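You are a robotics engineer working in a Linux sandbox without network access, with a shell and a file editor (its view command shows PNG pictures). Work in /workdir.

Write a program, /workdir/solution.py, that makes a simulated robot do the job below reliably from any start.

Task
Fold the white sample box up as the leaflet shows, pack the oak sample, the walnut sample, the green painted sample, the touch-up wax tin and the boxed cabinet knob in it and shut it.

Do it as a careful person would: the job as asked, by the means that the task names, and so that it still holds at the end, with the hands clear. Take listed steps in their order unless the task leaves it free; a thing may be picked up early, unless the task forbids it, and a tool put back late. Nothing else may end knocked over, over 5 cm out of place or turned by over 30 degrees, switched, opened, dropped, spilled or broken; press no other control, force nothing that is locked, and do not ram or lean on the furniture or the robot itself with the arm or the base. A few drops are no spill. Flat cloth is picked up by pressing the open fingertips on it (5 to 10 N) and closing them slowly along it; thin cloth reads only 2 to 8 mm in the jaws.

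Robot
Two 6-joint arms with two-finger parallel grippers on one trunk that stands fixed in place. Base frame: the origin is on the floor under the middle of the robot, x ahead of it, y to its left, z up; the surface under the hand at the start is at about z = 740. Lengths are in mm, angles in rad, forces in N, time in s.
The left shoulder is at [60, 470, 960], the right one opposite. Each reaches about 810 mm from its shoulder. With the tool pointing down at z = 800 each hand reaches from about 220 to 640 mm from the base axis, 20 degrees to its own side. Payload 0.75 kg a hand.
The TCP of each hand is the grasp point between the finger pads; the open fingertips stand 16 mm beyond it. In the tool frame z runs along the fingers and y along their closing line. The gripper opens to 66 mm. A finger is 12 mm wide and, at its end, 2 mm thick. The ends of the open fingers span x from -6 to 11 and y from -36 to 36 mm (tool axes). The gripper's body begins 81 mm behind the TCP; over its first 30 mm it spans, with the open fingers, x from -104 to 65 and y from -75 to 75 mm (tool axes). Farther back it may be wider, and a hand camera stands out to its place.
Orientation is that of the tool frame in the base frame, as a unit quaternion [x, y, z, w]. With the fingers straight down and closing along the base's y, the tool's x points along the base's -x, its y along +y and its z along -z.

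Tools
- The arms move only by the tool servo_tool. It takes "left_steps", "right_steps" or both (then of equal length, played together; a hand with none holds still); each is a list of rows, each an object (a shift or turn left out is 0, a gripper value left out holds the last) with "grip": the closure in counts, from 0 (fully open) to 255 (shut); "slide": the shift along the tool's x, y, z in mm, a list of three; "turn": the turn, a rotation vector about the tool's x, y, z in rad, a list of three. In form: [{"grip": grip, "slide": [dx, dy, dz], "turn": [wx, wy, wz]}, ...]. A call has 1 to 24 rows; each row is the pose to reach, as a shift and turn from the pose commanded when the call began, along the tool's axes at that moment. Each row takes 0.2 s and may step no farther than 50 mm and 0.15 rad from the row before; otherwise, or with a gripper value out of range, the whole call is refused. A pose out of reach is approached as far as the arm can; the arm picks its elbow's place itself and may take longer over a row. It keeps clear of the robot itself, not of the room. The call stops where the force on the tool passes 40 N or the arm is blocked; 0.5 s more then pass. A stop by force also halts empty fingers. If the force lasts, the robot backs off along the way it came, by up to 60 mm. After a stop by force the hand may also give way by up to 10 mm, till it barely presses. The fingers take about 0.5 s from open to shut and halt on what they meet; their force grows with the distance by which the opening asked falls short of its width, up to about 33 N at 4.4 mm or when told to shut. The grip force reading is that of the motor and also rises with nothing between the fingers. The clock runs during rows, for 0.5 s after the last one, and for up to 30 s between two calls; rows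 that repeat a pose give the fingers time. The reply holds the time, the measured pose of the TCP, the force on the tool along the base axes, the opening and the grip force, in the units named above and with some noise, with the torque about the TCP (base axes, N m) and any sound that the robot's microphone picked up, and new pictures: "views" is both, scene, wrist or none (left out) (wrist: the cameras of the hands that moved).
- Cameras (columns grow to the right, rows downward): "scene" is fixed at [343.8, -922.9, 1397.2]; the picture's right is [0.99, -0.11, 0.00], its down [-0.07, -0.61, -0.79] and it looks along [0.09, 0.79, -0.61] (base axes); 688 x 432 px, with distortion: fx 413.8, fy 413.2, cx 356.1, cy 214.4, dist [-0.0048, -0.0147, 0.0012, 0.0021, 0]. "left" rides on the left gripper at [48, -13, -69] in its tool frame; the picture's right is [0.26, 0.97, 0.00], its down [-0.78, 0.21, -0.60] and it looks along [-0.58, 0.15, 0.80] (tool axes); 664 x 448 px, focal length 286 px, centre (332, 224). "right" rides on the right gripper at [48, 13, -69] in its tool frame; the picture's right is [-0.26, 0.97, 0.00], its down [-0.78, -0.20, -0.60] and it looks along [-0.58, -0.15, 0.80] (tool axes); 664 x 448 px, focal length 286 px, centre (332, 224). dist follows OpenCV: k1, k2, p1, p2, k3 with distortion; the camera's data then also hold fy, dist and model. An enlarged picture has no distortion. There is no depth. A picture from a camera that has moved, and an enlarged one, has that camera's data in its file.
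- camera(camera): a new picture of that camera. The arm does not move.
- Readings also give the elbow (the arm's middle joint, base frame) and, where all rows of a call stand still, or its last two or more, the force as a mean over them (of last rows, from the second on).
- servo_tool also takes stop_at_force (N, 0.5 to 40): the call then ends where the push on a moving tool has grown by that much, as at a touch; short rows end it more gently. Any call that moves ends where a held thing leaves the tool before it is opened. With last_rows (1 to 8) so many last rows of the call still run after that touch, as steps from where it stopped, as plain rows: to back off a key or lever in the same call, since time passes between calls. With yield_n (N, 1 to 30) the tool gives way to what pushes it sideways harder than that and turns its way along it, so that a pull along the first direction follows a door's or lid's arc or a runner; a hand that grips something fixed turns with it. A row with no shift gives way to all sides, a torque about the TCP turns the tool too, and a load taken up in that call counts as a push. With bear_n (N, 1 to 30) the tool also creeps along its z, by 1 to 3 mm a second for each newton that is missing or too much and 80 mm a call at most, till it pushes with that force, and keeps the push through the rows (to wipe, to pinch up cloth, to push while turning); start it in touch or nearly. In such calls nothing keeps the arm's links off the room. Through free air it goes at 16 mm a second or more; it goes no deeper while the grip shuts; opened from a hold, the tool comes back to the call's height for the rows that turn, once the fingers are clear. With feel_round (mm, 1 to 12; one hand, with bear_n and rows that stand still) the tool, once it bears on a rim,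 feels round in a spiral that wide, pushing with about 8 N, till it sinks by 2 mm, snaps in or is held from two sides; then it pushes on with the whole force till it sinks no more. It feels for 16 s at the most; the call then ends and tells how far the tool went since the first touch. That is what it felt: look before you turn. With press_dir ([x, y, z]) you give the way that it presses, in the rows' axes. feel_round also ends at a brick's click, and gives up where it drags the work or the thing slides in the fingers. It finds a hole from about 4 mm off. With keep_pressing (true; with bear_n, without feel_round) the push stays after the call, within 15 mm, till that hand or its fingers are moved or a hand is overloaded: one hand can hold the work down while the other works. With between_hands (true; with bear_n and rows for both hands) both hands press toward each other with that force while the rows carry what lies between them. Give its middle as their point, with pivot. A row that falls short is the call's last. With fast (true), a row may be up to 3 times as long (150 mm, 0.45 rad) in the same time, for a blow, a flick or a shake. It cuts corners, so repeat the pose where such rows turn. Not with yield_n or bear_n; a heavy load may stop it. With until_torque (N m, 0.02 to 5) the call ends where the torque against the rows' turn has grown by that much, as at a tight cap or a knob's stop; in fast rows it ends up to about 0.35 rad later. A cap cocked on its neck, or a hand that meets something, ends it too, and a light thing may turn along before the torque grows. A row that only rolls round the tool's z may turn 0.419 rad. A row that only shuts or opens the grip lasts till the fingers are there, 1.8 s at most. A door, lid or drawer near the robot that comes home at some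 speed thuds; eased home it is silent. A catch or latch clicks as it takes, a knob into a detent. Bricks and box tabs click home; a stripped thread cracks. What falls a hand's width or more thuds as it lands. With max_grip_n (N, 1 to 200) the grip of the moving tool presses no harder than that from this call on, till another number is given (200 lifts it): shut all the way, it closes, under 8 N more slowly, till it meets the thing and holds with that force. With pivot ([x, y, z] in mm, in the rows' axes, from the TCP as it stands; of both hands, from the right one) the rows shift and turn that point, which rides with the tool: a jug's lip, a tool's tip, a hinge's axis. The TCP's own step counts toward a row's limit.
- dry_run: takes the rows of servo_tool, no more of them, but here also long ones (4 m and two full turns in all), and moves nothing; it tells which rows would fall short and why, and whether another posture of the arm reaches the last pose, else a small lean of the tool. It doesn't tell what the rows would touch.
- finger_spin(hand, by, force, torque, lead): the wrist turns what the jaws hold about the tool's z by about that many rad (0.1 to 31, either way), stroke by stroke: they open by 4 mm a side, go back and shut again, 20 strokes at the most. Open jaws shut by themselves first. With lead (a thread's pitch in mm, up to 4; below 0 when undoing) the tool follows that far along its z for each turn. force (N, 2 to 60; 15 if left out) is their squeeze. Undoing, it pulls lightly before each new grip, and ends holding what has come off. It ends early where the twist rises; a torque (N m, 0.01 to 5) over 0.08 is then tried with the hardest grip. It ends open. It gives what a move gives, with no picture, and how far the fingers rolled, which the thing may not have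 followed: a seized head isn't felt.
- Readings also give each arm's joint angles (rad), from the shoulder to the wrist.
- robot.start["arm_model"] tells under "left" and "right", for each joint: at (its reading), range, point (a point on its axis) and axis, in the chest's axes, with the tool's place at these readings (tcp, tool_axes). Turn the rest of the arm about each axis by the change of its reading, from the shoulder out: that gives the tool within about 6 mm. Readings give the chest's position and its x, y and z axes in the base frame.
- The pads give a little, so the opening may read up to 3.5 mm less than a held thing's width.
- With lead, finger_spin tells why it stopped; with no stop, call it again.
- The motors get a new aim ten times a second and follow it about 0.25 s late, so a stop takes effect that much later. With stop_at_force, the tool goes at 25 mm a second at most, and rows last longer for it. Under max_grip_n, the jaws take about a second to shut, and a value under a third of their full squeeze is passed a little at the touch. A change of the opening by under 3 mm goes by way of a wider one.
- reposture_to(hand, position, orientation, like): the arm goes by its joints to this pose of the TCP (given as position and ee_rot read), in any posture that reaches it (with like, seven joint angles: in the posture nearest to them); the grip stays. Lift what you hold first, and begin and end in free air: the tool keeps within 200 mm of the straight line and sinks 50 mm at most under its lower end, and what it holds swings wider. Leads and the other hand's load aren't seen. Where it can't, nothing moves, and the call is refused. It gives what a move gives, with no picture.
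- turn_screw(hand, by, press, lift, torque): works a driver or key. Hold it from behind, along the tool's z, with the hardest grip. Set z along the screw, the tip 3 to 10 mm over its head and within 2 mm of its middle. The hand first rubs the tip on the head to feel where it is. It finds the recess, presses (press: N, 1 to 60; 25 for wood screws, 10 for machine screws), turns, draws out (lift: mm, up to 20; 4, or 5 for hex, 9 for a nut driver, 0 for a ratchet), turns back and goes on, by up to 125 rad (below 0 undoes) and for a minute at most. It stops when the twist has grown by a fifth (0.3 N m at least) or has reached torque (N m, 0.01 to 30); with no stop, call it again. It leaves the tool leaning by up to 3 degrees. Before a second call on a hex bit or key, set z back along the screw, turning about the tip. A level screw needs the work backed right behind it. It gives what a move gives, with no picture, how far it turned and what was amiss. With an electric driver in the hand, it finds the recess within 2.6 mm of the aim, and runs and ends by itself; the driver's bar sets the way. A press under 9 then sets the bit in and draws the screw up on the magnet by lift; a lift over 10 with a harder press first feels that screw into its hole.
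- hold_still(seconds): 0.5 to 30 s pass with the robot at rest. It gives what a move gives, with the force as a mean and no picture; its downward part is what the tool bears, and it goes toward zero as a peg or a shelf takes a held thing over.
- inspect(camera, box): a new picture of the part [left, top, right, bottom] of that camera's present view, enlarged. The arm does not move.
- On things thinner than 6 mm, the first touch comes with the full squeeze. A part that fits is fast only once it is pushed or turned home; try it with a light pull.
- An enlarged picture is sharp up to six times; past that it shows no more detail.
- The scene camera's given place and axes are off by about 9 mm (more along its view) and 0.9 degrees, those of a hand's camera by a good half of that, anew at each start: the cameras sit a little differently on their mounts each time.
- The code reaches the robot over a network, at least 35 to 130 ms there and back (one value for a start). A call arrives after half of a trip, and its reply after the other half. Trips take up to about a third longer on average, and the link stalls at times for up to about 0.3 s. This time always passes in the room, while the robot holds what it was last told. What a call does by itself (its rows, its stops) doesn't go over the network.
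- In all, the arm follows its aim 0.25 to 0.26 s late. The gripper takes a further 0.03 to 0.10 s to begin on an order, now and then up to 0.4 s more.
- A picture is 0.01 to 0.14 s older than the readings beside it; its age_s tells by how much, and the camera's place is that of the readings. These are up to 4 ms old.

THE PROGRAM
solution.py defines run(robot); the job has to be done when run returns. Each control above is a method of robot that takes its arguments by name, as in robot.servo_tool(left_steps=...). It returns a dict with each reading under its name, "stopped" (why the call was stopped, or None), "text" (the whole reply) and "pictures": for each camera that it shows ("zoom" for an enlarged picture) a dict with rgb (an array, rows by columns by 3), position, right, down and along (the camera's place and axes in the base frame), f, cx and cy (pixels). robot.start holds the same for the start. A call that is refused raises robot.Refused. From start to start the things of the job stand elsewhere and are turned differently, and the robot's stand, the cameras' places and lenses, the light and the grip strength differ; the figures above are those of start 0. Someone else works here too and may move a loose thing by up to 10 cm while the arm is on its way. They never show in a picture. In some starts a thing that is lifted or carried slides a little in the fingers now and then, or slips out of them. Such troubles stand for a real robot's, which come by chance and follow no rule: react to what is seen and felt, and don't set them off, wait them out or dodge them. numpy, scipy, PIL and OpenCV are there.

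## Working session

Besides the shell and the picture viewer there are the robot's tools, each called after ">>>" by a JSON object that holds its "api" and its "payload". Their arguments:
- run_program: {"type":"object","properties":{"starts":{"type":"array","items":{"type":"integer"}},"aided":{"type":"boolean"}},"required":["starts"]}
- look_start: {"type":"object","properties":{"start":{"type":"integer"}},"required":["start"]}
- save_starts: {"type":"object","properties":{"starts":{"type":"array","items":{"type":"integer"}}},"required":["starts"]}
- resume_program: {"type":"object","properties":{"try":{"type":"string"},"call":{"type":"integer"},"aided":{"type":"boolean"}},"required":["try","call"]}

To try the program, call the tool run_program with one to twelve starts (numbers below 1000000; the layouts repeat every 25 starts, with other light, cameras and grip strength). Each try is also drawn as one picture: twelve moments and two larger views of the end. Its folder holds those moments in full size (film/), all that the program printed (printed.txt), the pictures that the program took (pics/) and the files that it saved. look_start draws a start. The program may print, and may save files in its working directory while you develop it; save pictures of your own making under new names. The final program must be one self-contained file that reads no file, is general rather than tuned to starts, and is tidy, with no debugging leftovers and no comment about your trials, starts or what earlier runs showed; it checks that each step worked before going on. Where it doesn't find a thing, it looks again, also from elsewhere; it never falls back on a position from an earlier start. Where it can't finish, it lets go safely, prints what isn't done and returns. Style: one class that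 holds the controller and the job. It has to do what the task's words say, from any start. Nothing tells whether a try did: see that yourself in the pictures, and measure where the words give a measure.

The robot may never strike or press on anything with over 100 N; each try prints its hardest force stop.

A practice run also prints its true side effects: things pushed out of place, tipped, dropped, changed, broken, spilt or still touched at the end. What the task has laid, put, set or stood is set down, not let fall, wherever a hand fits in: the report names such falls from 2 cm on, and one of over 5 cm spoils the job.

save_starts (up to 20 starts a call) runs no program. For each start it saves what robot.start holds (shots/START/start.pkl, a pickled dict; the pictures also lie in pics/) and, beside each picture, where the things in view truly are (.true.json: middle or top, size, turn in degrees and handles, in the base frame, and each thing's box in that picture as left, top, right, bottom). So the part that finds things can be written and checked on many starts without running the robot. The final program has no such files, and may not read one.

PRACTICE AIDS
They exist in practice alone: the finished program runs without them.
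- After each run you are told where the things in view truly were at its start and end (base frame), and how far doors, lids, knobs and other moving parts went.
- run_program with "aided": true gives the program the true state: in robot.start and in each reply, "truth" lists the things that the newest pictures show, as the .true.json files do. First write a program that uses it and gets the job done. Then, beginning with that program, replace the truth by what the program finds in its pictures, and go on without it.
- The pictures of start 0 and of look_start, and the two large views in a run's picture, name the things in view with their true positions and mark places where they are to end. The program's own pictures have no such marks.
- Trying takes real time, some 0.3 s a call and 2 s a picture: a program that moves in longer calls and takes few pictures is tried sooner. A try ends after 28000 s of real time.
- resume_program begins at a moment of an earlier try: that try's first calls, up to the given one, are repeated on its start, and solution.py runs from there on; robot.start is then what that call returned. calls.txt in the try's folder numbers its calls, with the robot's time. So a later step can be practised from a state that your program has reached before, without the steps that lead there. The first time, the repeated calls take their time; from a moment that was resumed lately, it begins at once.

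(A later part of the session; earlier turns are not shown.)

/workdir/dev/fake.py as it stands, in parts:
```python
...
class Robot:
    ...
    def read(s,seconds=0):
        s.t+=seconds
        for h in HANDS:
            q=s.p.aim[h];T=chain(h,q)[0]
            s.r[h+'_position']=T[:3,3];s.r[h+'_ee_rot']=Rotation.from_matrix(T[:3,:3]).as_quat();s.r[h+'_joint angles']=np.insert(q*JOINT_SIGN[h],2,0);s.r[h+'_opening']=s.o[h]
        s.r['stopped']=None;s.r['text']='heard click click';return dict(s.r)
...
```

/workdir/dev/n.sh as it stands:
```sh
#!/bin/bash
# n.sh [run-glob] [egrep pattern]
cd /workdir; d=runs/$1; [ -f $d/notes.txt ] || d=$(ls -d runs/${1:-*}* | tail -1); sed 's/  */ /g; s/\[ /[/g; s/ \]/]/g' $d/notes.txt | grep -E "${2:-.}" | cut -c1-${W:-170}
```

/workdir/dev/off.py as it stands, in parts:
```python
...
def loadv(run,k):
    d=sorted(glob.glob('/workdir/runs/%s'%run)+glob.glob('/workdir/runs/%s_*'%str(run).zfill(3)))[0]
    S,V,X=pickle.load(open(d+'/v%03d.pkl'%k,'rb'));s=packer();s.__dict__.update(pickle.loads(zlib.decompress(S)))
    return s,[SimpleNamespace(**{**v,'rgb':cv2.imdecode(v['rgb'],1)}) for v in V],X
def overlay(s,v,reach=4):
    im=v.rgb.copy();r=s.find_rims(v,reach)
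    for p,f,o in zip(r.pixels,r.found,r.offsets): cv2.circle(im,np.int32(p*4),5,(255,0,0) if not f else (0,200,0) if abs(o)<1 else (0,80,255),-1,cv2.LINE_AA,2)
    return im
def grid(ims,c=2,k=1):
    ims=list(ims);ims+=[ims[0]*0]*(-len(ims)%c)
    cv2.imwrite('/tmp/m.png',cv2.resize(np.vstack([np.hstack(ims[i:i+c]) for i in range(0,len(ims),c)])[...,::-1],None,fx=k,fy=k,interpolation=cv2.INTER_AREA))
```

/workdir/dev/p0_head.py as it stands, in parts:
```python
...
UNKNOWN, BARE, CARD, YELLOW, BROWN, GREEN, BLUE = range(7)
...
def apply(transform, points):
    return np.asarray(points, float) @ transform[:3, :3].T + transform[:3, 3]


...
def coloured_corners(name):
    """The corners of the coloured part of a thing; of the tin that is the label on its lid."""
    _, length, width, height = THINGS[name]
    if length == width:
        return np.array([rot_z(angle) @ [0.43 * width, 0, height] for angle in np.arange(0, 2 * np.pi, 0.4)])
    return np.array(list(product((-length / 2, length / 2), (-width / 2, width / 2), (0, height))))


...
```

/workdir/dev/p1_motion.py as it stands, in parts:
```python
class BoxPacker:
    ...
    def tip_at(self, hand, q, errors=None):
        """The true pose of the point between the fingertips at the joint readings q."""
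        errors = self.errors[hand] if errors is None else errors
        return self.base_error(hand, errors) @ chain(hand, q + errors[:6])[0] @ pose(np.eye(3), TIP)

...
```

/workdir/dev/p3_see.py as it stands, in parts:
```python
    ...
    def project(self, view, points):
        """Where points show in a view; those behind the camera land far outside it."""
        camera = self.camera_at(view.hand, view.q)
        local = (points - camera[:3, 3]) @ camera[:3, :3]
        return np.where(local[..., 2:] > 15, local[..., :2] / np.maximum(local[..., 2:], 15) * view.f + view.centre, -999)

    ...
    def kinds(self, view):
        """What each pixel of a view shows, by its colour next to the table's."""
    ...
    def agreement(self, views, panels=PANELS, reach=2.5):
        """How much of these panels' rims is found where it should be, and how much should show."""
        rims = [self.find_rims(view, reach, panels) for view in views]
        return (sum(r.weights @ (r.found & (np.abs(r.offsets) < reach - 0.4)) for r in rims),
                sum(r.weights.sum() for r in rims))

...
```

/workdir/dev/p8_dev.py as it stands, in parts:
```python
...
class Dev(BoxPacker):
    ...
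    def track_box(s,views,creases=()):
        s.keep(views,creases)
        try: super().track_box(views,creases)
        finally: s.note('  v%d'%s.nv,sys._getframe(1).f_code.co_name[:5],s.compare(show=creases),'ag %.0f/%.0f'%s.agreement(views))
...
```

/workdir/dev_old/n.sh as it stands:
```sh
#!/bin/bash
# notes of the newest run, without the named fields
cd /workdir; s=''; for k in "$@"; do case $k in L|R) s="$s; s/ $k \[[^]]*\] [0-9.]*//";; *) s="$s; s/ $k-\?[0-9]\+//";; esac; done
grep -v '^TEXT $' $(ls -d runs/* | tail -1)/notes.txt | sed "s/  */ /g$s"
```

>>> {"api": "run_program", "payload": {"starts": [3,6,7,9,11,12], "aided": true}}

```text
start 3: the program ran to its end; ended at 876 s after 414 calls; force stops 0; side effects: none; picture: runs/081_start3/film.png
truly, at the start (base frame, mm): white sample box middle [399.0, -110.0, 741.0], turned -8.0 degrees; oak sample middle [265.0, -481.0, 749.0], turned -108.0 degrees; white sample box inside top [399.0, -108.0, 743.0], turned -8.0 degrees; walnut sample middle [431.0, -398.0, 749.0], turned -100.0 degrees; green painted sample middle [634.0, -410.0, 749.0], turned -95.0 degrees; touch-up wax tin middle [568.0, 402.0, 750.0], turned -11.0 degrees; boxed cabinet knob middle [481.0, 325.0, 752.0], turned 111.0 degrees; white sample box front wall middle [383.0, -228.0, 741.0], turned to -0.0 degrees (shut 90.0, open 0.0); white sample box wall top middle [379.0, -259.0, 741.0], turned to -0.0 degrees (shut 90.0, open 0.0); white sample box inner wall middle [375.0, -289.0, 741.0], turned to -0.0 degrees (shut 90.0, open 0.0); white sample box left front ear middle [246.0, -208.0, 741.0], turned to -0.0 degrees (shut 90.0, open 0.0); white sample box left side middle [261.0, -91.0, 741.0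], turned to 0.0 degrees (shut 90.0, open 0.0); white sample box right front ear middle [521.0, -245.0, 741.0], turned to -0.0 degrees (shut 90.0, open 0.0); white sample box left back ear middle [277.0, 25.0, 741.0], turned to 0.0 degrees (shut 90.0, open 0.0); white sample box right side middle [537.0, -128.0, 741.0], turned to 0.0 degrees (shut 90.0, open 0.0); white sample box left lid wing middle [303.0, 142.0, 741.0], turned to 0.0 degrees (shut 90.0, open 0.0)
truly, at the end (base frame, mm): white sample box middle [410.0, -37.0, 741.0], turned 1.0 degrees; white sample box wall top middle [412.0, -125.0, 797.0], turned to 82.4 degrees (shut 90.0, open 0.0); white sample box left front ear middle [329.0, -127.0, 769.0], turned to 89.6 degrees (shut 90.0, open 0.0); white sample box front wall middle [412.0, -129.0, 769.0], turned to 89.5 degrees (shut 90.0, open 0.0); white sample box inner wall middle [412.0, -122.0, 770.0], turned to 96.8 degrees (shut 90.0, open 0.0); white sample box lid flap middle [411.0, -117.0, 769.0], turned to 86.3 degrees (shut 90.0, open 0.0); white sample box left back ear middle [325.0, 50.0, 769.0], turned to 89.5 degrees (shut 90.0, open 0.0); white sample box back wall middle [407.0, 56.0, 769.0], turned to 87.8 degrees (shut 90.0, open 0.0); white sample box left side middle [298.0, -40.0, 769.0], turned to 89.5 degrees (shut 90.0, open 0.0); white sample box left lid wing middle [304.0, -35.0, 773.0], turned to 95.4 degrees (shut 90.0, open 0.0); white sample box lid middle [409.0, -30.0, 794.0], turned to 93.6 degrees (shut 90.0, open 0.0)
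truly, parts that move: white sample box front wall turns from 90 (shut) to 0 (open) degrees: -0 at the start, -0.2 to 90.5 on the way, 89.5 at the end; white sample box wall top turns from 90 (shut) to 0 (open) degrees: -0 at the start, -0.3 to 98 on the way, 82.4 at the end; white sample box inner wall turns from 90 (shut) to 0 (open) degrees: -0 at the start, -0 to 109.9 on the way, 96.8 at the end; white sample box left front ear turns from 90 (shut) to 0 (open) degrees: -0 at the start, -71.9 to 166.8 on the way, 89.6 at the end; white sample box left side turns from 90 (shut) to 0 (open) degrees: 0 at the start, 0 to 159 on the way, 89.5 at the end; white sample box right front ear turns from 90 (shut) to 0 (open) degrees: -0 at the start, -37.1 to 160.3 on the way, 89.6 at the end; white sample box left back ear turns from 90 (shut) to 0 (open) degrees: 0 at the start, -71.8 to 171.9 on the way, 89.5 at the end; white sample box right side turns from 90 (shut) to 0 (open) degrees: 0 at the start, 0 to 149.3 on the way, 88.9 at the end
The box is folded up, packed and shut.

start 6: the program ran to its end; ended at 718 s after 339 calls; force stops 0; side effects: none; picture: runs/081_start6/film.png
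truly, at the start (base frame, mm): white sample box middle [349.0, -25.0, 741.0], turned 5.0 degrees; oak sample middle [557.0, -333.0, 749.0], turned 174.0 degrees; white sample box inside top [349.0, -23.0, 743.0], turned 5.0 degrees; walnut sample middle [365.0, -435.0, 749.0], turned -66.0 degrees; green painted sample middle [448.0, -309.0, 749.0], turned 4.0 degrees; touch-up wax tin middle [400.0, 491.0, 750.0], turned 14.0 degrees; boxed cabinet knob middle [678.0, 232.0, 752.0], turned -8.0 degrees; white sample box back wall middle [339.0, 94.0, 741.0], turned to -0.0 degrees (shut 90.0, open 0.0); white sample box right back ear middle [478.0, 104.0, 741.0], turned to 0.0 degrees (shut 90.0, open 0.0); white sample box lid middle [329.0, 207.0, 741.0], turned to 0.0 degrees (shut 90.0, open 0.0); white sample box left back ear middle [201.0, 80.0, 741.0], turned to 0.0 degrees (shut 90.0, open 0.0); white sample box right side middle [488.0, -13.0, 741.0], turned to 0.0 degrees (shut 90.0, open 0.0); white sample box inner wall middle [365.0, -205.0, 741.0], turned to -0.0 degrees (shut 90.0, open 0.0); white sample box left side middle [211.0, -37.0, 741.0], turned to 0.0 degrees (shut 90.0, open 0.0); white sample box wall top middle [362.0, -175.0, 741.0], turned to -0.0 degrees (shut 90.0, open 0.0); white sample box right lid wing middle [457.0, 222.0, 741.0], turned to 0.0 degrees (shut 90.0, open 0.0)
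truly, at the end (base frame, mm): white sample box middle [440.0, -27.0, 741.0], turned 1.0 degrees; oak sample middle [557.0, -333.0, 749.0], turned 174.0 degrees; white sample box inside top [440.0, -25.0, 743.0], turned 1.0 degrees; walnut sample middle [365.0, -435.0, 749.0], turned -66.0 degrees; green painted sample middle [461.0, -416.0, 749.0], turned 0.0 degrees; touch-up wax tin middle [400.0, 491.0, 750.0], turned 14.0 degrees; boxed cabinet knob middle [678.0, 232.0, 752.0], turned -8.0 degrees; white sample box inner wall middle [442.0, -137.0, 804.0], turned to 75.5 degrees (shut 90.0, open 0.0); white sample box wall top middle [442.0, -157.0, 785.0], turned to 20.8 degrees (shut 90.0, open 0.0); white sample box left front ear middle [310.0, -141.0, 767.0], turned to -34.2 degrees (shut 90.0, open 0.0); white sample box left back ear middle [353.0, 57.0, 773.0], turned to 96.1 degrees (shut 90.0, open 0.0); white sample box front wall middle [442.0, -137.0, 762.0], turned to 47.3 degrees (shut 90.0, open 0.0); white sample box left side middle [325.0, -28.0, 769.0], turned to 82.4 degrees (shut 90.0, open 0.0); white sample box left lid wing middle [309.0, 208.0, 746.0], turned to 0.2 degrees (shut 90.0, open 0.0); white sample box lid middle [437.0, 206.0, 746.0], turned to -1.7 degrees (shut 90.0, open 0.0); white sample box back wall middle [439.0, 92.0, 743.0], turned to 2.9 degrees (shut 90.0, open 0.0)
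truly, parts that move: white sample box back wall turns from 90 (shut) to 0 (open) degrees: -0 at the start, -0 to 21.7 on the way, 2.9 at the end; white sample box right back ear turns from 90 (shut) to 0 (open) degrees: 0 at the start, -68.1 to 162.9 on the way, 92.1 at the end; white sample box lid turns from 90 (shut) to 0 (open) degrees: 0 at the start, -1.8 to 0 on the way, -1.7 at the end; white sample box left back ear turns from 90 (shut) to 0 (open) degrees: 0 at the start, -65.8 to 169.7 on the way, 96.1 at the end; white sample box right side turns from 90 (shut) to 0 (open) degrees: 0 at the start, 0 to 158.2 on the way, 89.3 at the end; white sample box inner wall turns from 90 (shut) to 0 (open) degrees: -0 at the start, -0 to 129.8 on the way, 75.5 at the end; white sample box left side turns from 90 (shut) to 0 (open) degrees: 0 at the start, 0 to 157.2 on the way, 82.4 at the end; white sample box wall top turns from 90 (shut) to 0 (open) degrees: -0 at the start, -0.2 to 72.8 on the way, 20.8 at the end

start 7: the program ran to its end; ended at 869 s after 427 calls; force stops 0; side effects: none; picture: runs/081_start7/film.png
truly, at the start (base frame, mm): white sample box middle [411.0, -36.0, 741.0], turned 6.0 degrees; oak sample middle [625.0, -247.0, 749.0], turned 84.0 degrees; white sample box inside top [411.0, -34.0, 743.0], turned 6.0 degrees; walnut sample middle [461.0, -310.0, 749.0], turned -142.0 degrees; green painted sample middle [613.0, -404.0, 749.0], turned 69.0 degrees; touch-up wax tin middle [579.0, 375.0, 750.0], turned 116.0 degrees; boxed cabinet knob middle [716.0, 480.0, 752.0], turned 126.0 degrees; white sample box inner wall middle [431.0, -215.0, 741.0], turned to -0.0 degrees (shut 90.0, open 0.0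); white sample box wall top middle [427.0, -185.0, 741.0], turned to -0.0 degrees (shut 90.0, open 0.0); white sample box front wall middle [424.0, -155.0, 741.0], turned to -0.0 degrees (shut 90.0, open 0.0); white sample box left front ear middle [286.0, -168.0, 741.0], turned to -0.0 degrees (shut 90.0, open 0.0); white sample box right front ear middle [562.0, -138.0, 741.0], turned to -0.0 degrees (shut 90.0, open 0.0); white sample box left back ear middle [260.0, 66.0, 741.0], turned to 0.0 degrees (shut 90.0, open 0.0); white sample box left side middle [273.0, -51.0, 741.0], turned to 0.0 degrees (shut 90.0, open 0.0); white sample box right side middle [550.0, -21.0, 741.0], turned to 0.0 degrees (shut 90.0, open 0.0); white sample box left lid wing middle [258.0, 185.0, 741.0], turned to 0.0 degrees (shut 90.0, open 0.0)
truly, at the end (base frame, mm): white sample box middle [381.0, -39.0, 741.0], turned 1.0 degrees; white sample box wall top middle [382.0, -128.0, 797.0], turned to 83.1 degrees (shut 90.0, open 0.0); white sample box left front ear middle [300.0, -129.0, 769.0], turned to 89.6 degrees (shut 90.0, open 0.0); white sample box front wall middle [382.0, -131.0, 769.0], turned to 89.5 degrees (shut 90.0, open 0.0); white sample box inner wall middle [382.0, -124.0, 770.0], turned to 96.1 degrees (shut 90.0, open 0.0); white sample box lid flap middle [382.0, -119.0, 770.0], turned to 86.5 degrees (shut 90.0, open 0.0); white sample box lid middle [381.0, -32.0, 795.0], turned to 93.3 degrees (shut 90.0, open 0.0); white sample box left back ear middle [297.0, 48.0, 769.0], turned to 89.6 degrees (shut 90.0, open 0.0); white sample box back wall middle [379.0, 54.0, 769.0], turned to 87.9 degrees (shut 90.0, open 0.0); white sample box left lid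 wing middle [276.0, -36.0, 773.0], turned to 95.1 degrees (shut 90.0, open 0.0); white sample box left side middle [269.0, -41.0, 769.0], turned to 89.4 degrees (shut 90.0, open 0.0); white sample box right lid wing middle [484.0, -34.0, 773.0], turned to 100.9 degrees (shut 90.0, open 0.0); white sample box right side middle [493.0, -37.0, 769.0], turned to 89.4 degrees (shut 90.0, open 0.0)
truly, parts that move: white sample box inner wall turns from 90 (shut) to 0 (open) degrees: -0 at the start, -0 to 109.1 on the way, 96.1 at the end; white sample box wall top turns from 90 (shut) to 0 (open) degrees: -0 at the start, -0.1 to 98.2 on the way, 83.1 at the end; white sample box front wall turns from 90 (shut) to 0 (open) degrees: -0 at the start, -0.2 to 90.5 on the way, 89.5 at the end; white sample box left front ear turns from 90 (shut) to 0 (open) degrees: -0 at the start, -65.1 to 165.7 on the way, 89.6 at the end; white sample box right front ear turns from 90 (shut) to 0 (open) degrees: -0 at the start, -29.1 to 159.9 on the way, 89.6 at the end; white sample box left back ear turns from 90 (shut) to 0 (open) degrees: 0 at the start, -68.1 to 167.8 on the way, 89.6 at the end; white sample box left side turns from 90 (shut) to 0 (open) degrees: 0 at the start, 0 to 157.8 on the way, 89.4 at the end; white sample box right side turns from 90 (shut) to 0 (open) degrees: 0 at the start, 0 to 147.3 on the way, 89.4 at the end
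The box is folded up, packed and shut.

start 9: the program ran to its end; ended at 923 s after 443 calls; force stops 0; side effects: none; picture: runs/081_start9/film.png
truly, at the start (base frame, mm): white sample box middle [413.0, -24.0, 741.0], turned 24.0 degrees; oak sample middle [278.0, -311.0, 749.0], turned -161.0 degrees; white sample box inside top [413.0, -23.0, 743.0], turned 24.0 degrees; walnut sample middle [502.0, -434.0, 749.0], turned -147.0 degrees; green painted sample middle [675.0, -216.0, 749.0], turned 91.0 degrees; touch-up wax tin middle [601.0, 448.0, 750.0], turned 141.0 degrees; boxed cabinet knob middle [495.0, 368.0, 752.0], turned -128.0 degrees; white sample box left front ear middle [333.0, -188.0, 741.0], turned to -0.0 degrees (shut 90.0, open 0.0); white sample box wall top middle [474.0, -162.0, 741.0], turned to -0.0 degrees (shut 90.0, open 0.0); white sample box front wall middle [461.0, -133.0, 741.0], turned to -0.0 degrees (shut 90.0, open 0.0); white sample box inner wall middle [486.0, -189.0, 741.0], turned to -0.0 degrees (shut 90.0, open 0.0); white sample box left side middle [286.0, -80.0, 741.0], turned to 0.0 degrees (shut 90.0, open 0.0); white sample box lid middle [319.0, 189.0, 741.0], turned to 0.0 degrees (shut 90.0, open 0.0); white sample box back wall middle [365.0, 85.0, 741.0], turned to -0.0 degrees (shut 90.0, open 0.0); white sample box left lid wing middle [200.0, 141.0, 741.0], turned to 0.0 degrees (shut 90.0, open 0.0); white sample box left back ear middle [239.0, 27.0, 741.0], turned to 0.0 degrees (shut 90.0, open 0.0)
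truly, at the end (base frame, mm): white sample box middle [381.0, -44.0, 741.0], turned 0.0 degrees; white sample box wall top middle [382.0, -133.0, 797.0], turned to 81.3 degrees (shut 90.0, open 0.0); white sample box left front ear middle [299.0, -133.0, 769.0], turned to 89.6 degrees (shut 90.0, open 0.0); white sample box front wall middle [382.0, -136.0, 769.0], turned to 89.6 degrees (shut 90.0, open 0.0); white sample box inner wall middle [382.0, -129.0, 771.0], turned to 97.9 degrees (shut 90.0, open 0.0); white sample box lid flap middle [382.0, -124.0, 768.0], turned to 86.0 degrees (shut 90.0, open 0.0); white sample box lid middle [381.0, -37.0, 794.0], turned to 93.9 degrees (shut 90.0, open 0.0); white sample box left side middle [270.0, -45.0, 769.0], turned to 89.5 degrees (shut 90.0, open 0.0); white sample box left lid wing middle [277.0, -40.0, 772.0], turned to 96.3 degrees (shut 90.0, open 0.0); white sample box left back ear middle [299.0, 44.0, 769.0], turned to 89.8 degrees (shut 90.0, open 0.0); white sample box back wall middle [381.0, 48.0, 769.0], turned to 87.9 degrees (shut 90.0, open 0.0); white sample box right lid wing middle [485.0, -40.0, 772.0], turned to 100.3 degrees (shut 90.0, open 0.0); white sample box right side middle [493.0, -44.0, 769.0], turned to 89.5 degrees (shut 90.0, open 0.0)
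truly, parts that move: white sample box left front ear turns from 90 (shut) to 0 (open) degrees: -0 at the start, -64.5 to 165.7 on the way, 89.6 at the end; white sample box wall top turns from 90 (shut) to 0 (open) degrees: -0 at the start, -0.2 to 98.2 on the way, 81.3 at the end; white sample box front wall turns from 90 (shut) to 0 (open) degrees: -0 at the start, -0.2 to 90.5 on the way, 89.6 at the end; white sample box inner wall turns from 90 (shut) to 0 (open) degrees: -0 at the start, -0 to 110.3 on the way, 97.9 at the end; white sample box left side turns from 90 (shut) to 0 (open) degrees: 0 at the start, 0 to 156.8 on the way, 89.5 at the end; white sample box lid turns from 90 (shut) to 0 (open) degrees: 0 at the start, -0.8 to 93.9 on the way, 93.9 at the end; white sample box back wall turns from 90 (shut) to 0 (open) degrees: -0 at the start, -0.2 to 87.9 on the way, 87.9 at the end; white sample box left lid wing turns from 90 (shut) to 0 (open) degrees: 0 at the start, 0 to 165.3 on the way, 96.3 at the end
The box is folded up, packed and shut.

start 11: the program ran to its end; ended at 867 s after 428 calls; force stops 0; side effects: none; picture: runs/081_start11/film.png
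truly, at the start (base frame, mm): white sample box middle [436.0, -126.0, 741.0], turned -2.0 degrees; oak sample middle [339.0, -469.0, 749.0], turned 112.0 degrees; white sample box inside top [436.0, -125.0, 743.0], turned -2.0 degrees; walnut sample middle [495.0, -416.0, 749.0], turned 65.0 degrees; green painted sample middle [584.0, -389.0, 749.0], turned 113.0 degrees; touch-up wax tin middle [333.0, 301.0, 750.0], turned 39.0 degrees; boxed cabinet knob middle [550.0, 458.0, 752.0], turned -107.0 degrees; white sample box inner wall middle [431.0, -307.0, 741.0], turned to -0.0 degrees (shut 90.0, open 0.0); white sample box left lid wing middle [315.0, 114.0, 741.0], turned to 0.0 degrees (shut 90.0, open 0.0); white sample box wall top middle [432.0, -277.0, 741.0], turned to -0.0 degrees (shut 90.0, open 0.0); white sample box left back ear middle [301.0, -5.0, 741.0], turned to 0.0 degrees (shut 90.0, open 0.0); white sample box front wall middle [433.0, -246.0, 741.0], turned to -0.0 degrees (shut 90.0, open 0.0); white sample box lid middle [443.0, 107.0, 741.0], turned to 0.0 degrees (shut 90.0, open 0.0); white sample box back wall middle [440.0, -7.0, 741.0], turned to -0.0 degrees (shut 90.0, open 0.0); white sample box right front ear middle [572.0, -248.0, 741.0], turned to -0.0 degrees (shut 90.0, open 0.0); white sample box lid flap middle [447.0, 216.0, 741.0], turned to 0.0 degrees (shut 90.0, open 0.0)
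truly, at the end (base frame, mm): white sample box middle [379.0, -40.0, 741.0], turned 0.0 degrees; white sample box wall top middle [379.0, -128.0, 797.0], turned to 81.8 degrees (shut 90.0, open 0.0); white sample box left front ear middle [297.0, -128.0, 769.0], turned to 89.6 degrees (shut 90.0, open 0.0); white sample box front wall middle [379.0, -132.0, 769.0], turned to 89.5 degrees (shut 90.0, open 0.0); white sample box inner wall middle [379.0, -125.0, 770.0], turned to 97.3 degrees (shut 90.0, open 0.0); white sample box lid flap middle [379.0, -120.0, 768.0], turned to 86.0 degrees (shut 90.0, open 0.0); white sample box lid middle [379.0, -33.0, 794.0], turned to 93.8 degrees (shut 90.0, open 0.0); white sample box left back ear middle [297.0, 49.0, 769.0], turned to 89.8 degrees (shut 90.0, open 0.0); white sample box back wall middle [379.0, 53.0, 769.0], turned to 87.8 degrees (shut 90.0, open 0.0); white sample box left side middle [268.0, -40.0, 769.0], turned to 89.6 degrees (shut 90.0, open 0.0); white sample box left lid wing middle [274.0, -36.0, 772.0], turned to 94.4 degrees (shut 90.0, open 0.0); white sample box right side middle [491.0, -40.0, 769.0], turned to 89.5 degrees (shut 90.0, open 0.0)
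truly, parts that move: white sample box inner wall turns from 90 (shut) to 0 (open) degrees: -0 at the start, -0 to 109.7 on the way, 97.3 at the end; white sample box left lid wing turns from 90 (shut) to 0 (open) degrees: 0 at the start, 0 to 162.1 on the way, 94.4 at the end; white sample box wall top turns from 90 (shut) to 0 (open) degrees: -0 at the start, -0.1 to 98.1 on the way, 81.8 at the end; white sample box left back ear turns from 90 (shut) to 0 (open) degrees: 0 at the start, -67.2 to 166.4 on the way, 89.8 at the end; white sample box front wall turns from 90 (shut) to 0 (open) degrees: -0 at the start, -0.2 to 90.5 on the way, 89.5 at the end; white sample box lid turns from 90 (shut) to 0 (open) degrees: 0 at the start, -1.1 to 93.8 on the way, 93.8 at the end; white sample box back wall turns from 90 (shut) to 0 (open) degrees: -0 at the start, -0.1 to 87.8 on the way, 87.8 at the end; white sample box right front ear turns from 90 (shut) to 0 (open) degrees: -0 at the start, -28.4 to 159.8 on the way, 89.6 at the end
The box is folded up, packed and shut.

start 12: the program ran to its end; ended at 1156 s after 635 calls; force stops 0; side effects: none; picture: runs/081_start12/film.png
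truly, at the start (base frame, mm): white sample box middle [425.0, -78.0, 741.0], turned 0.0 degrees; oak sample middle [351.0, -407.0, 749.0], turned -47.0 degrees; white sample box inside top [425.0, -76.0, 743.0], turned 0.0 degrees; walnut sample middle [488.0, -432.0, 749.0], turned -68.0 degrees; green painted sample middle [614.0, -408.0, 749.0], turned 1.0 degrees; touch-up wax tin middle [694.0, 240.0, 750.0], turned 12.0 degrees; boxed cabinet knob middle [566.0, 328.0, 752.0], turned -91.0 degrees; white sample box inner wall middle [423.0, -258.0, 741.0], turned to -0.0 degrees (shut 90.0, open 0.0); white sample box wall top middle [424.0, -228.0, 741.0], turned to -0.0 degrees (shut 90.0, open 0.0); white sample box front wall middle [424.0, -197.0, 741.0], turned to -0.0 degrees (shut 90.0, open 0.0); white sample box right front ear middle [563.0, -196.0, 741.0], turned to -0.0 degrees (shut 90.0, open 0.0); white sample box left front ear middle [285.0, -194.0, 741.0], turned to -0.0 degrees (shut 90.0, open 0.0); white sample box left back ear middle [286.0, 41.0, 741.0], turned to 0.0 degrees (shut 90.0, open 0.0); white sample box left lid wing middle [297.0, 160.0, 741.0], turned to 0.0 degrees (shut 90.0, open 0.0); white sample box right side middle [564.0, -79.0, 741.0], turned to 0.0 degrees (shut 90.0, open 0.0); white sample box left side middle [285.0, -77.0, 741.0], turned to 0.0 degrees (shut 90.0, open 0.0)
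truly, at the end (base frame, mm): white sample box middle [376.0, -42.0, 741.0], turned 0.0 degrees; white sample box wall top middle [376.0, -130.0, 797.0], turned to 82.0 degrees (shut 90.0, open 0.0); white sample box left front ear middle [294.0, -130.0, 769.0], turned to 89.6 degrees (shut 90.0, open 0.0); white sample box front wall middle [376.0, -133.0, 769.0], turned to 89.5 degrees (shut 90.0, open 0.0); white sample box inner wall middle [376.0, -126.0, 770.0], turned to 97.1 degrees (shut 90.0, open 0.0); white sample box lid flap middle [376.0, -122.0, 769.0], turned to 86.1 degrees (shut 90.0, open 0.0); white sample box lid middle [376.0, -35.0, 794.0], turned to 93.7 degrees (shut 90.0, open 0.0); white sample box back wall middle [376.0, 51.0, 769.0], turned to 87.9 degrees (shut 90.0, open 0.0); white sample box left back ear middle [294.0, 47.0, 769.0], turned to 89.8 degrees (shut 90.0, open 0.0); white sample box left side middle [265.0, -41.0, 769.0], turned to 89.5 degrees (shut 90.0, open 0.0); white sample box left lid wing middle [271.0, -37.0, 772.0], turned to 95.5 degrees (shut 90.0, open 0.0); white sample box right lid wing middle [479.0, -38.0, 773.0], turned to 100.5 degrees (shut 90.0, open 0.0); white sample box right side middle [488.0, -42.0, 769.0], turned to 89.5 degrees (shut 90.0, open 0.0)
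truly, parts that move: white sample box inner wall turns from 90 (shut) to 0 (open) degrees: -0 at the start, -0 to 109.4 on the way, 97.1 at the end; white sample box wall top turns from 90 (shut) to 0 (open) degrees: -0 at the start, -0 to 98.2 on the way, 82 at the end; white sample box front wall turns from 90 (shut) to 0 (open) degrees: -0 at the start, -0.2 to 90.5 on the way, 89.5 at the end; white sample box right front ear turns from 90 (shut) to 0 (open) degrees: -0 at the start, -27.9 to 159.2 on the way, 89.6 at the end; white sample box left front ear turns from 90 (shut) to 0 (open) degrees: -0 at the start, -54.2 to 164 on the way, 89.6 at the end; white sample box left back ear turns from 90 (shut) to 0 (open) degrees: 0 at the start, -54.1 to 164.4 on the way, 89.8 at the end; white sample box left lid wing turns from 90 (shut) to 0 (open) degrees: 0 at the start, 0 to 163.9 on the way, 95.5 at the end; white sample box right side turns from 90 (shut) to 0 (open) degrees: 0 at the start, 0 to 147 on the way, 89.5 at the end
The box is folded up, packed and shut.
```

```bash
cd /workdir/dev; cat > r.sh <<'E'
#!/bin/bash
# r.sh run-number: troubles of every start of a run
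cd /workdir; for d in runs/$1_*; do echo == $(basename $d); W=${W:-130} dev/n.sh $(basename $d) "${2:-!!|STOP|LOST|shut\?|rake|iou 0\.[0-7]|#.*lift_lid}"; done
E
chmod +x r.sh; ./r.sh 081
```

```text
== 081_start11
t814 #24 lift_lid box 385 -40 0.2 err 6.7 0.5 -0.0 LID0/11 FLAP58/50
t864 v79 shut? box 383 -41 0.1 err 4.0 -1.5 0.0 BW88/? LID94/94 FLAP88/86
== 081_start12
t734 v68 held touc iou 0.31 3919 jaws 49.4 49.4 tilt 1 dz 0
t756 v73 held touc iou 0.49 4873 jaws 49.6 49.6 tilt 1 dz -4
t777 v78 held touc iou 0.33 2793 jaws 49.4 49.4 tilt 1 dz 5
t798 v83 held touc iou 0.32 2600 jaws 49.4 49.4 tilt 1 dz 5
t818 v88 held touc iou 0.29 2631 jaws 49.4 49.4 tilt 1 dz 2
t840 v93 held touc iou 0.38 3799 jaws 49.4 49.4 tilt 1 dz 0
t860 v98 held touc iou 0.40 3643 jaws 49.4 49.4 tilt 1 dz 3
t881 v103 held touc iou 0.35 4181 jaws 49.3 49.3 tilt 1 dz -7
t888 !! packing the things packing the touch-up wax tin did not work
t913 v109 held touc iou 0.51 5839 jaws 49.3 49.4 tilt 1 dz 0
t933 v114 held touc iou 0.48 4562 jaws 49.4 49.4 tilt 1 dz 2
t954 v119 held touc iou 0.31 3518 jaws 49.3 49.4 tilt 1 dz -4
t975 v124 held touc iou 0.52 4796 jaws 49.4 49.4 tilt 1 dz 1
t997 v129 held touc iou 0.59 5653 jaws 49.4 49.4 tilt 1 dz 1
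t1019 v134 held touc iou 0.21 2519 jaws 49.3 49.3 tilt 1 dz -6
t1100 #26 lift_lid box 381 -38 0.1 err 5.4 2.6 -0.1 LID0/12 FLAP56/48
t1154 v144 shut? box 378 -39 0.3 err 2.1 2.7 0.5 BW88/? LID94/94 FLAP88/86
== 081_start3
t736 v65 held touc iou 0.79 7587 jaws 49.5 49.5 tilt 0 dz 7
t823 #24 lift_lid box 411 -37 0.8 err 1.2 0.9 -0.5 LID0/11 FLAP58/51
t873 v75 shut? box 408 -38 0.9 err -2.0 -0.7 -0.5 LBE96/90 BW88/? LID93/94 FLAP88/86
== 081_start6
t443 !! not done
t448 v33 LOST box 425 -23 -0.9 err -0.4 -2.1 -0.3 LFE84/-34 WT30/39 IW20/68 ag 1/5
t513 !! not done
t518 v36 LOST box 430 -26 -0.1 err 1.8 -0.7 -0.5 LFE84/-34 WT30/22 IW20/76 ag 1/5
t581 !! not done
t586 v39 LOST box 439 -29 -0.1 err 1.8 0.7 -0.5 LFE84/-34 WT30/19 IW20/76 ag 1/5
t650 !! not done
t654 v42 LOST box 441 -29 0.2 err 2.3 -0.4 -0.6 LFE84/-34 WT30/20 IW20/76 ag 1/5
t718 !! not done
== 081_start7
t733 rake boxe
t812 #24 lift_lid box 384 -39 0.0 err 3.3 -0.2 -0.8 LID0/11 FLAP59/51
t867 v75 shut? box 380 -41 0.7 err -1.0 -1.4 -0.2 BW88/? LID93/93 FLAP88/86
== 081_start9
t762 v72 held touc iou 0.71 5691 jaws 49.1 49.1 tilt 1 dz 8
t788 rake gree
t866 #24 lift_lid box 384 -42 0.7 err 3.6 1.0 0.5 LID0/12 FLAP60/52
t921 v86 shut? box 383 -43 0.4 err 1.8 1.1 0.1 BW88/? LID93/94 FLAP88/86
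```

```bash
cd /workdir; W=200 dev/n.sh 081_start6 | sed -n '/near side/,/curl/p' | grep -vE 'carry|find_|held'; W=150 dev/n.sh 081_start12 | sed -n '/v66/,/v74/p';  cat > /tmp/a.py <<'E'
exec(open('/workdir/dev/off.py').read())
ims=[]
for run,ks in (('081_start12',(67,68,102,103)),('081_start9',(71,72))):
  for k in ks:
    s,V,X=loadv(run,k);v=V[0]
    im=v.rgb.copy();m=s.kinds(v)==BROWN
    cv2.drawContours(im,cv2.findContours(np.uint8(m),cv2.RETR_LIST,cv2.CHAIN_APPROX_NONE)[0],-1,(0,255,0),1)
    cv2.polylines(im,[cv2.convexHull(np.int32(s.project(v, apply(X[1], coloured_corners(X[0]) * [1.2, 1.2, 1]))))],True,(255,0,0))
    ims.append(im)
grid(ims,2,0.7)
E
python3 /tmp/a.py
```

```text
t69 > folding the near side #2
t69 drag to 431 -53 3
t79 v4 confi box 349 -26 4.7 err -0.0 -1.5 -0.4 ag 148/151
t91 v5 watch box 420 -49 3.1 err -0.1 -1.9 -0.2 ag 180/183
t95 v6 confi box 420 -49 3.1 err -0.3 -2.2 -0.4 ag 90/90
t113 force [15.7 32.5] go pry
t116 v7 pry box 423 -48 4.5 err 0.0 -2.0 -0.4 ag 80/84
t127 #3 fold_flap box 423 -48 4.5 err -6.6 -4.2 -2.7 LS8/157 LFE0/-66 LBE0/-66
t133 v8 watch box 430 -46 6.9 err 0.1 -2.0 -0.3 LS89/90 LFE86/-34 LBE-32/-34 ag 182/187
t133 > folding the far side #4
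t133 >> setting the green painted sample aside #4
t158 drag to 384 -85 -1
t163 v14 confi box 429 -46 6.8 err -0.4 -1.6 -0.4 LFE86/-34 ag 141/142
t174 v15 watch box 395 -83 1.4 err -0.1 -2.4 -0.2 LFE85/-34 ag 174/180
t178 v16 confi box 395 -81 1.3 err -0.3 -0.7 -0.3 ag 66/67
t199 v17 pry box 390 -84 -1.2 err 0.2 -1.0 -0.2 RS0/9 ag 60/65
t217 v18 pry box 386 -88 -2.4 err -0.6 -3.9 -0.5 RS8/14 ag 58/65
t227 #5 fold_flap box 386 -88 -2.4 err 4.2 -1.5 1.9 RS8/158 RFE0/-68 RBE0/-68
t234 v19 watch box 381 -88 -4.7 err -0.9 -2.0 -0.4 RS88/? LFE84/-34 RFE-32/? RBE-32/? ag 163/167
t234 > folding the near back ear #6
t245 v20 confi box 382 -87 -4.5 err 0.0 -1.2 -0.1 LFE84/-34 ag 60/69
t256 #7 fold_ear box 382 -87 -4.5 err 0.0 -1.6 -0.1 LS89/82 LFE84/-34 LBE-31/170
t269 v21 watch box 382 -88 -4.7 err -0.3 -1.9 -0.2 LS81/82 LFE82/-34 LBE95/97 ag 165/170
t269 > folding the far back ear #8
t269 drag to 426 -10 1
t274 v22 confi box 382 -88 -4.5 err -0.2 -2.0 -0.1 LFE82/-34 ag 143/150
t286 v23 watch box 421 -23 -0.9 err 0.2 -2.1 -0.2 LFE83/-34 ag 164/171
t292 v24 confi box 421 -21 -1.0 err 0.1 0.6 -0.3 LFE83/-34 ag 40/42
t302 #9 fold_ear box 421 -21 -1.0 err 0.1 0.4 -0.4 RS87/81 LFE83/-34 RBE-31/163
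t309 v25 watch box 421 -23 -0.8 err -0.3 -2.0 -0.2 RS81/? LFE83/-34 RBE92/? ag 158/167
t309 > folding the far front ear #10
t314 v26 confi box 420 -23 -1.0 err -0.3 -2.1 -0.4 ag 69/70
t325 #11 fold_ear box 420 -23 -1.0 err -0.3 -1.7 -0.2 RFE-32/162
t336 v27 watch box 420 -24 -1.1 err -0.2 -1.9 -0.2 RS88/? LFE83/-34 RFE86/? ag 156/165
t336 > folding the near front ear #12
t341 v28 confi box 420 -24 -1.2 err -0.2 -1.9 -0.3 LFE83/-34 ag 56/76
t352 #13 fold_ear box 420 -24 -1.2 err -0.4 -1.5 -0.3 LFE83/-33
t363 v29 watch box 421 -24 -1.1 err 0.0 -1.9 -0.5 LS89/90 LFE84/-33 ag 154/165
t363 > folding the front wall #14
t368 v30 confi box 421 -24 -1.2 err -0.2 -2.0 -0.5 LFE84/-33 ag 33/34
t385 force [18.4 32.8] go pry
t389 v31 pry box 421 -24 -1.3 err -0.4 -2.1 -0.4 ag 34/34
t403 #15 curl_front box 421 -24 -1.3 err -1.2 -1.9 -0.4 LS89/83 FW50/84 WT30/64 IW20/69
t728 v66 carry touc 696 246 err [2.2 6.4 0.]
t734 v68 held touc iou 0.31 3919 jaws 49.4 49.4 tilt 1 dz 0
t742 v69 find_ touc 698 246 err [1.2 7.2 0.]
t742 >> packing the touch-up wax tin #22
t744 v70 find_ touc 698 246 err [1.2 7. 0.]
t744 carry touc (30, 0, 0) [698.2 246.] [335. 8.]
t747 v71 carry touc 698 246 err [0.9 6.7 0.]
t756 v73 held touc iou 0.49 4873 jaws 49.6 49.6 tilt 1 dz -4
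t763 v74 find_ touc 702 245 err [1.4 7.6 0.]
```

View /tmp/m.png

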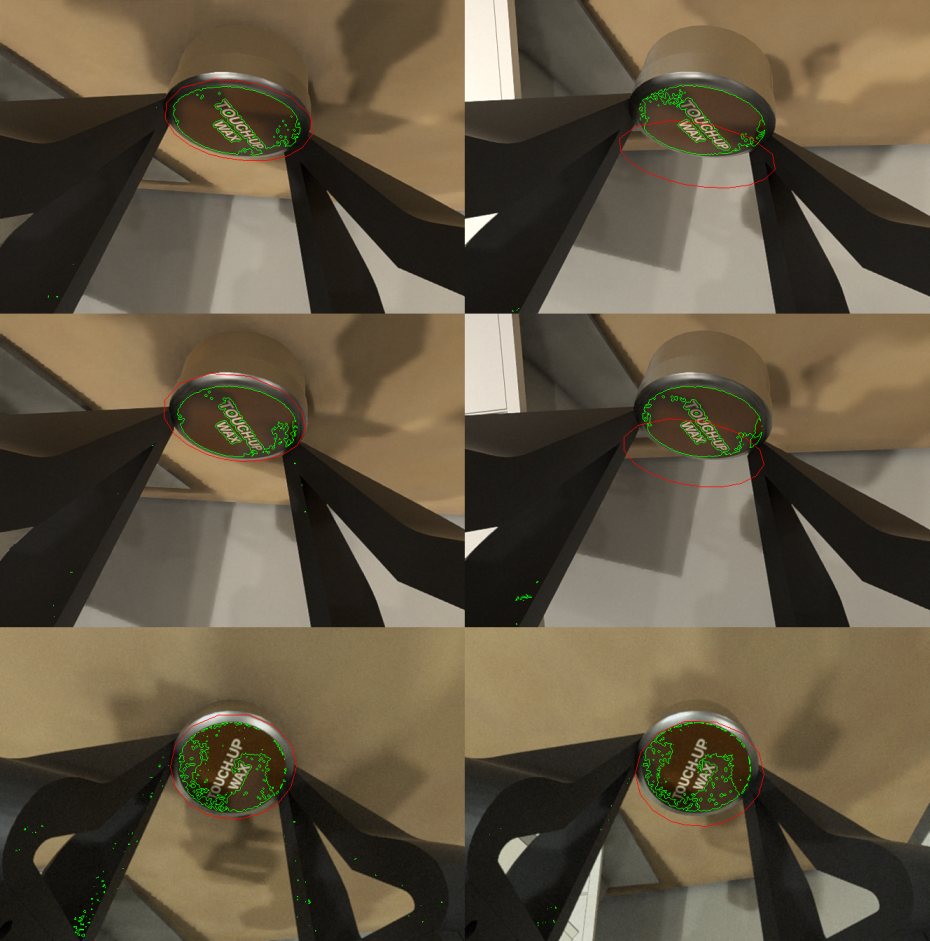

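```bash
cd /workdir; cat dev/ang.py; cat > /tmp/a.py <<'E'
exec(open('/workdir/dev/off.py').read())
ims=[];n=('ear',-1,-1)
for k in (8,29):
    s,V,X=loadv('081_start6',k);s.track_box(V,X[0])
    for a in (-36,-32,0,80,84,88):
        s.angles[n]=a;print(k,a,[np.round(s.agreement([v],[n],4),1) for v in V])
    for a in (-34,84):
      s.angles[n]=a
      for v in V:
        c=np.int32(s.project(v,apply(s.box,[-111,-90,30])));im=cv2.copyMakeBorder(overlay(s,v),200,200,200,200,0)
        ims.append(im[c[1]+130:c[1]+270,c[0]+120:c[0]+280])
grid(ims,4,2.2)
E
python3 /tmp/a.py
```

```text
# replays the saved watch_box views: python3 ang.py run-glob
exec(open('/workdir/dev/off.py').read())
from multiprocessing import Pool
cv2.setNumThreads(1)
def one(d):
    out=[];n=os.path.basename(d)
    for l in open(d+'/notes.txt'):
        m=re.search(r'v(\d+) watch box (\S+) (\S+) (\S+) err (\S+) (\S+) (\S+)',l)
        if not m: continue
        s,V,X=loadv(n,int(m[1]));T=dict(re.findall(r' ([A-Z]+)-?\d+/(-?\d+)',l));mi=int(np.sign(np.linalg.det(s.box)))
        if 'front' in X[0]: break
        try: s.track_box(V,X[0])
        except Unfinished: out.append((n,m[1],'lost',99));continue
        t=np.float64(m.groups()[1:]);e=np.linalg.norm(s.box[:2,3]-t[:2]+t[3:5]);out.append((n,m[1],'box',e-np.linalg.norm(t[3:5])))
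        f,sh=s.agreement(V,s.steady_panels());out.append((n,m[1],'miss',20*(1-f/sh)))
        for a,v in T.items():
            if mine(a,mi) in X[0]: out.append((n,m[1],a+('0' if int(v)<0 else ''),s.angles[mine(a,mi)]-int(v)))
    return out
R=sum(Pool(2).map(one,sorted(glob.glob('/workdir/runs/%s'%sys.argv[1])),1),[])
for k in sorted({r[2] for r in R}):
    e=np.array([r[3] for r in R if r[2]==k]);print(k,len(e),'mean %.1f sd %.1f'%(e.mean(),e.std()),' '.join('%s/%s:%.0f'%(r[0][9:],r[1],r[3]) for r in R if r[2]==k and abs(r[3])>(25 if '0' in k else 6))[:150])
8 -36 [array([0., 0.]), array([0., 0.])]
8 -32 [array([0., 0.]), array([0., 0.])]
8 0 [array([0., 0.]), array([0., 0.])]
8 80 [array([1.5, 4.4]), array([0., 0.])]
8 84 [array([2.9, 4.4]), array([0., 0.])]
8 88 [array([3.9, 5.3]), array([0., 0.])]
29 -36 [array([0., 0.]), array([0., 0.])]
29 -32 [array([0., 0.]), array([0., 0.])]
29 0 [array([0., 0.]), array([0., 0.])]
29 80 [array([1.4, 3.2]), array([0., 0.])]
29 84 [array([3.2, 4. ]), array([0., 0.])]
29 88 [array([1.1, 4. ]), array([0., 0.])]
```

View /tmp/m.png

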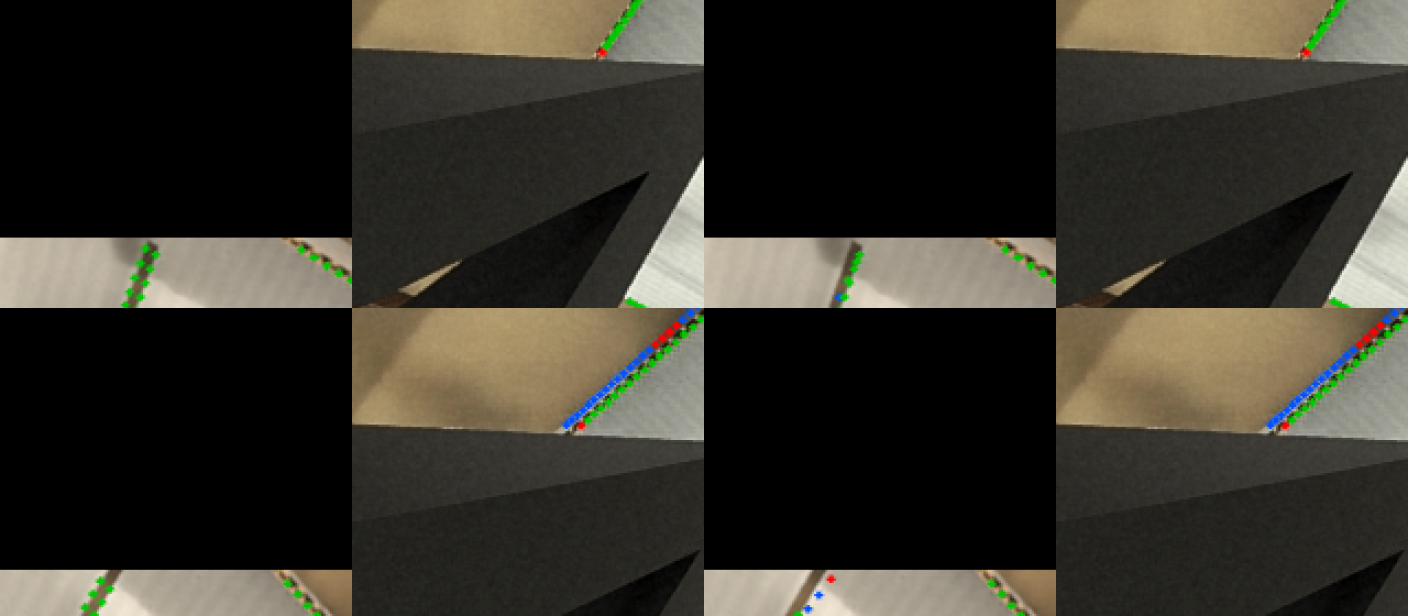

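```bash
cd /workdir; cat > /tmp/a.py <<'E'
exec(open('/workdir/dev/off.py').read())
ims=[]
for run,k in (('081_start6',8),('081_start6',29),('076_start4',30)):
    s,V,X=loadv(run,k);s.track_box(V,X[0])
    for v in V: ims.append(overlay(s,v));T=s.tip_at(v.hand,v.q);print(T[:3,3],np.degrees(np.arccos(-T[2,2])))
grid(ims,2,0.7)
E
python3 /tmp/a.py
```

```text
[ 347.72 -155.14  974.96] 15.194852284737886
[341.   132.84 971.15] 14.651579545864976
[ 344.28 -132.58  972.68] 15.194901082815953
[343.24 154.15 973.82] 15.018655270686889
[ 333.62 -149.25  972.62] 15.130922580276783
[337.2  143.55 971.15] 14.847438823873329
```

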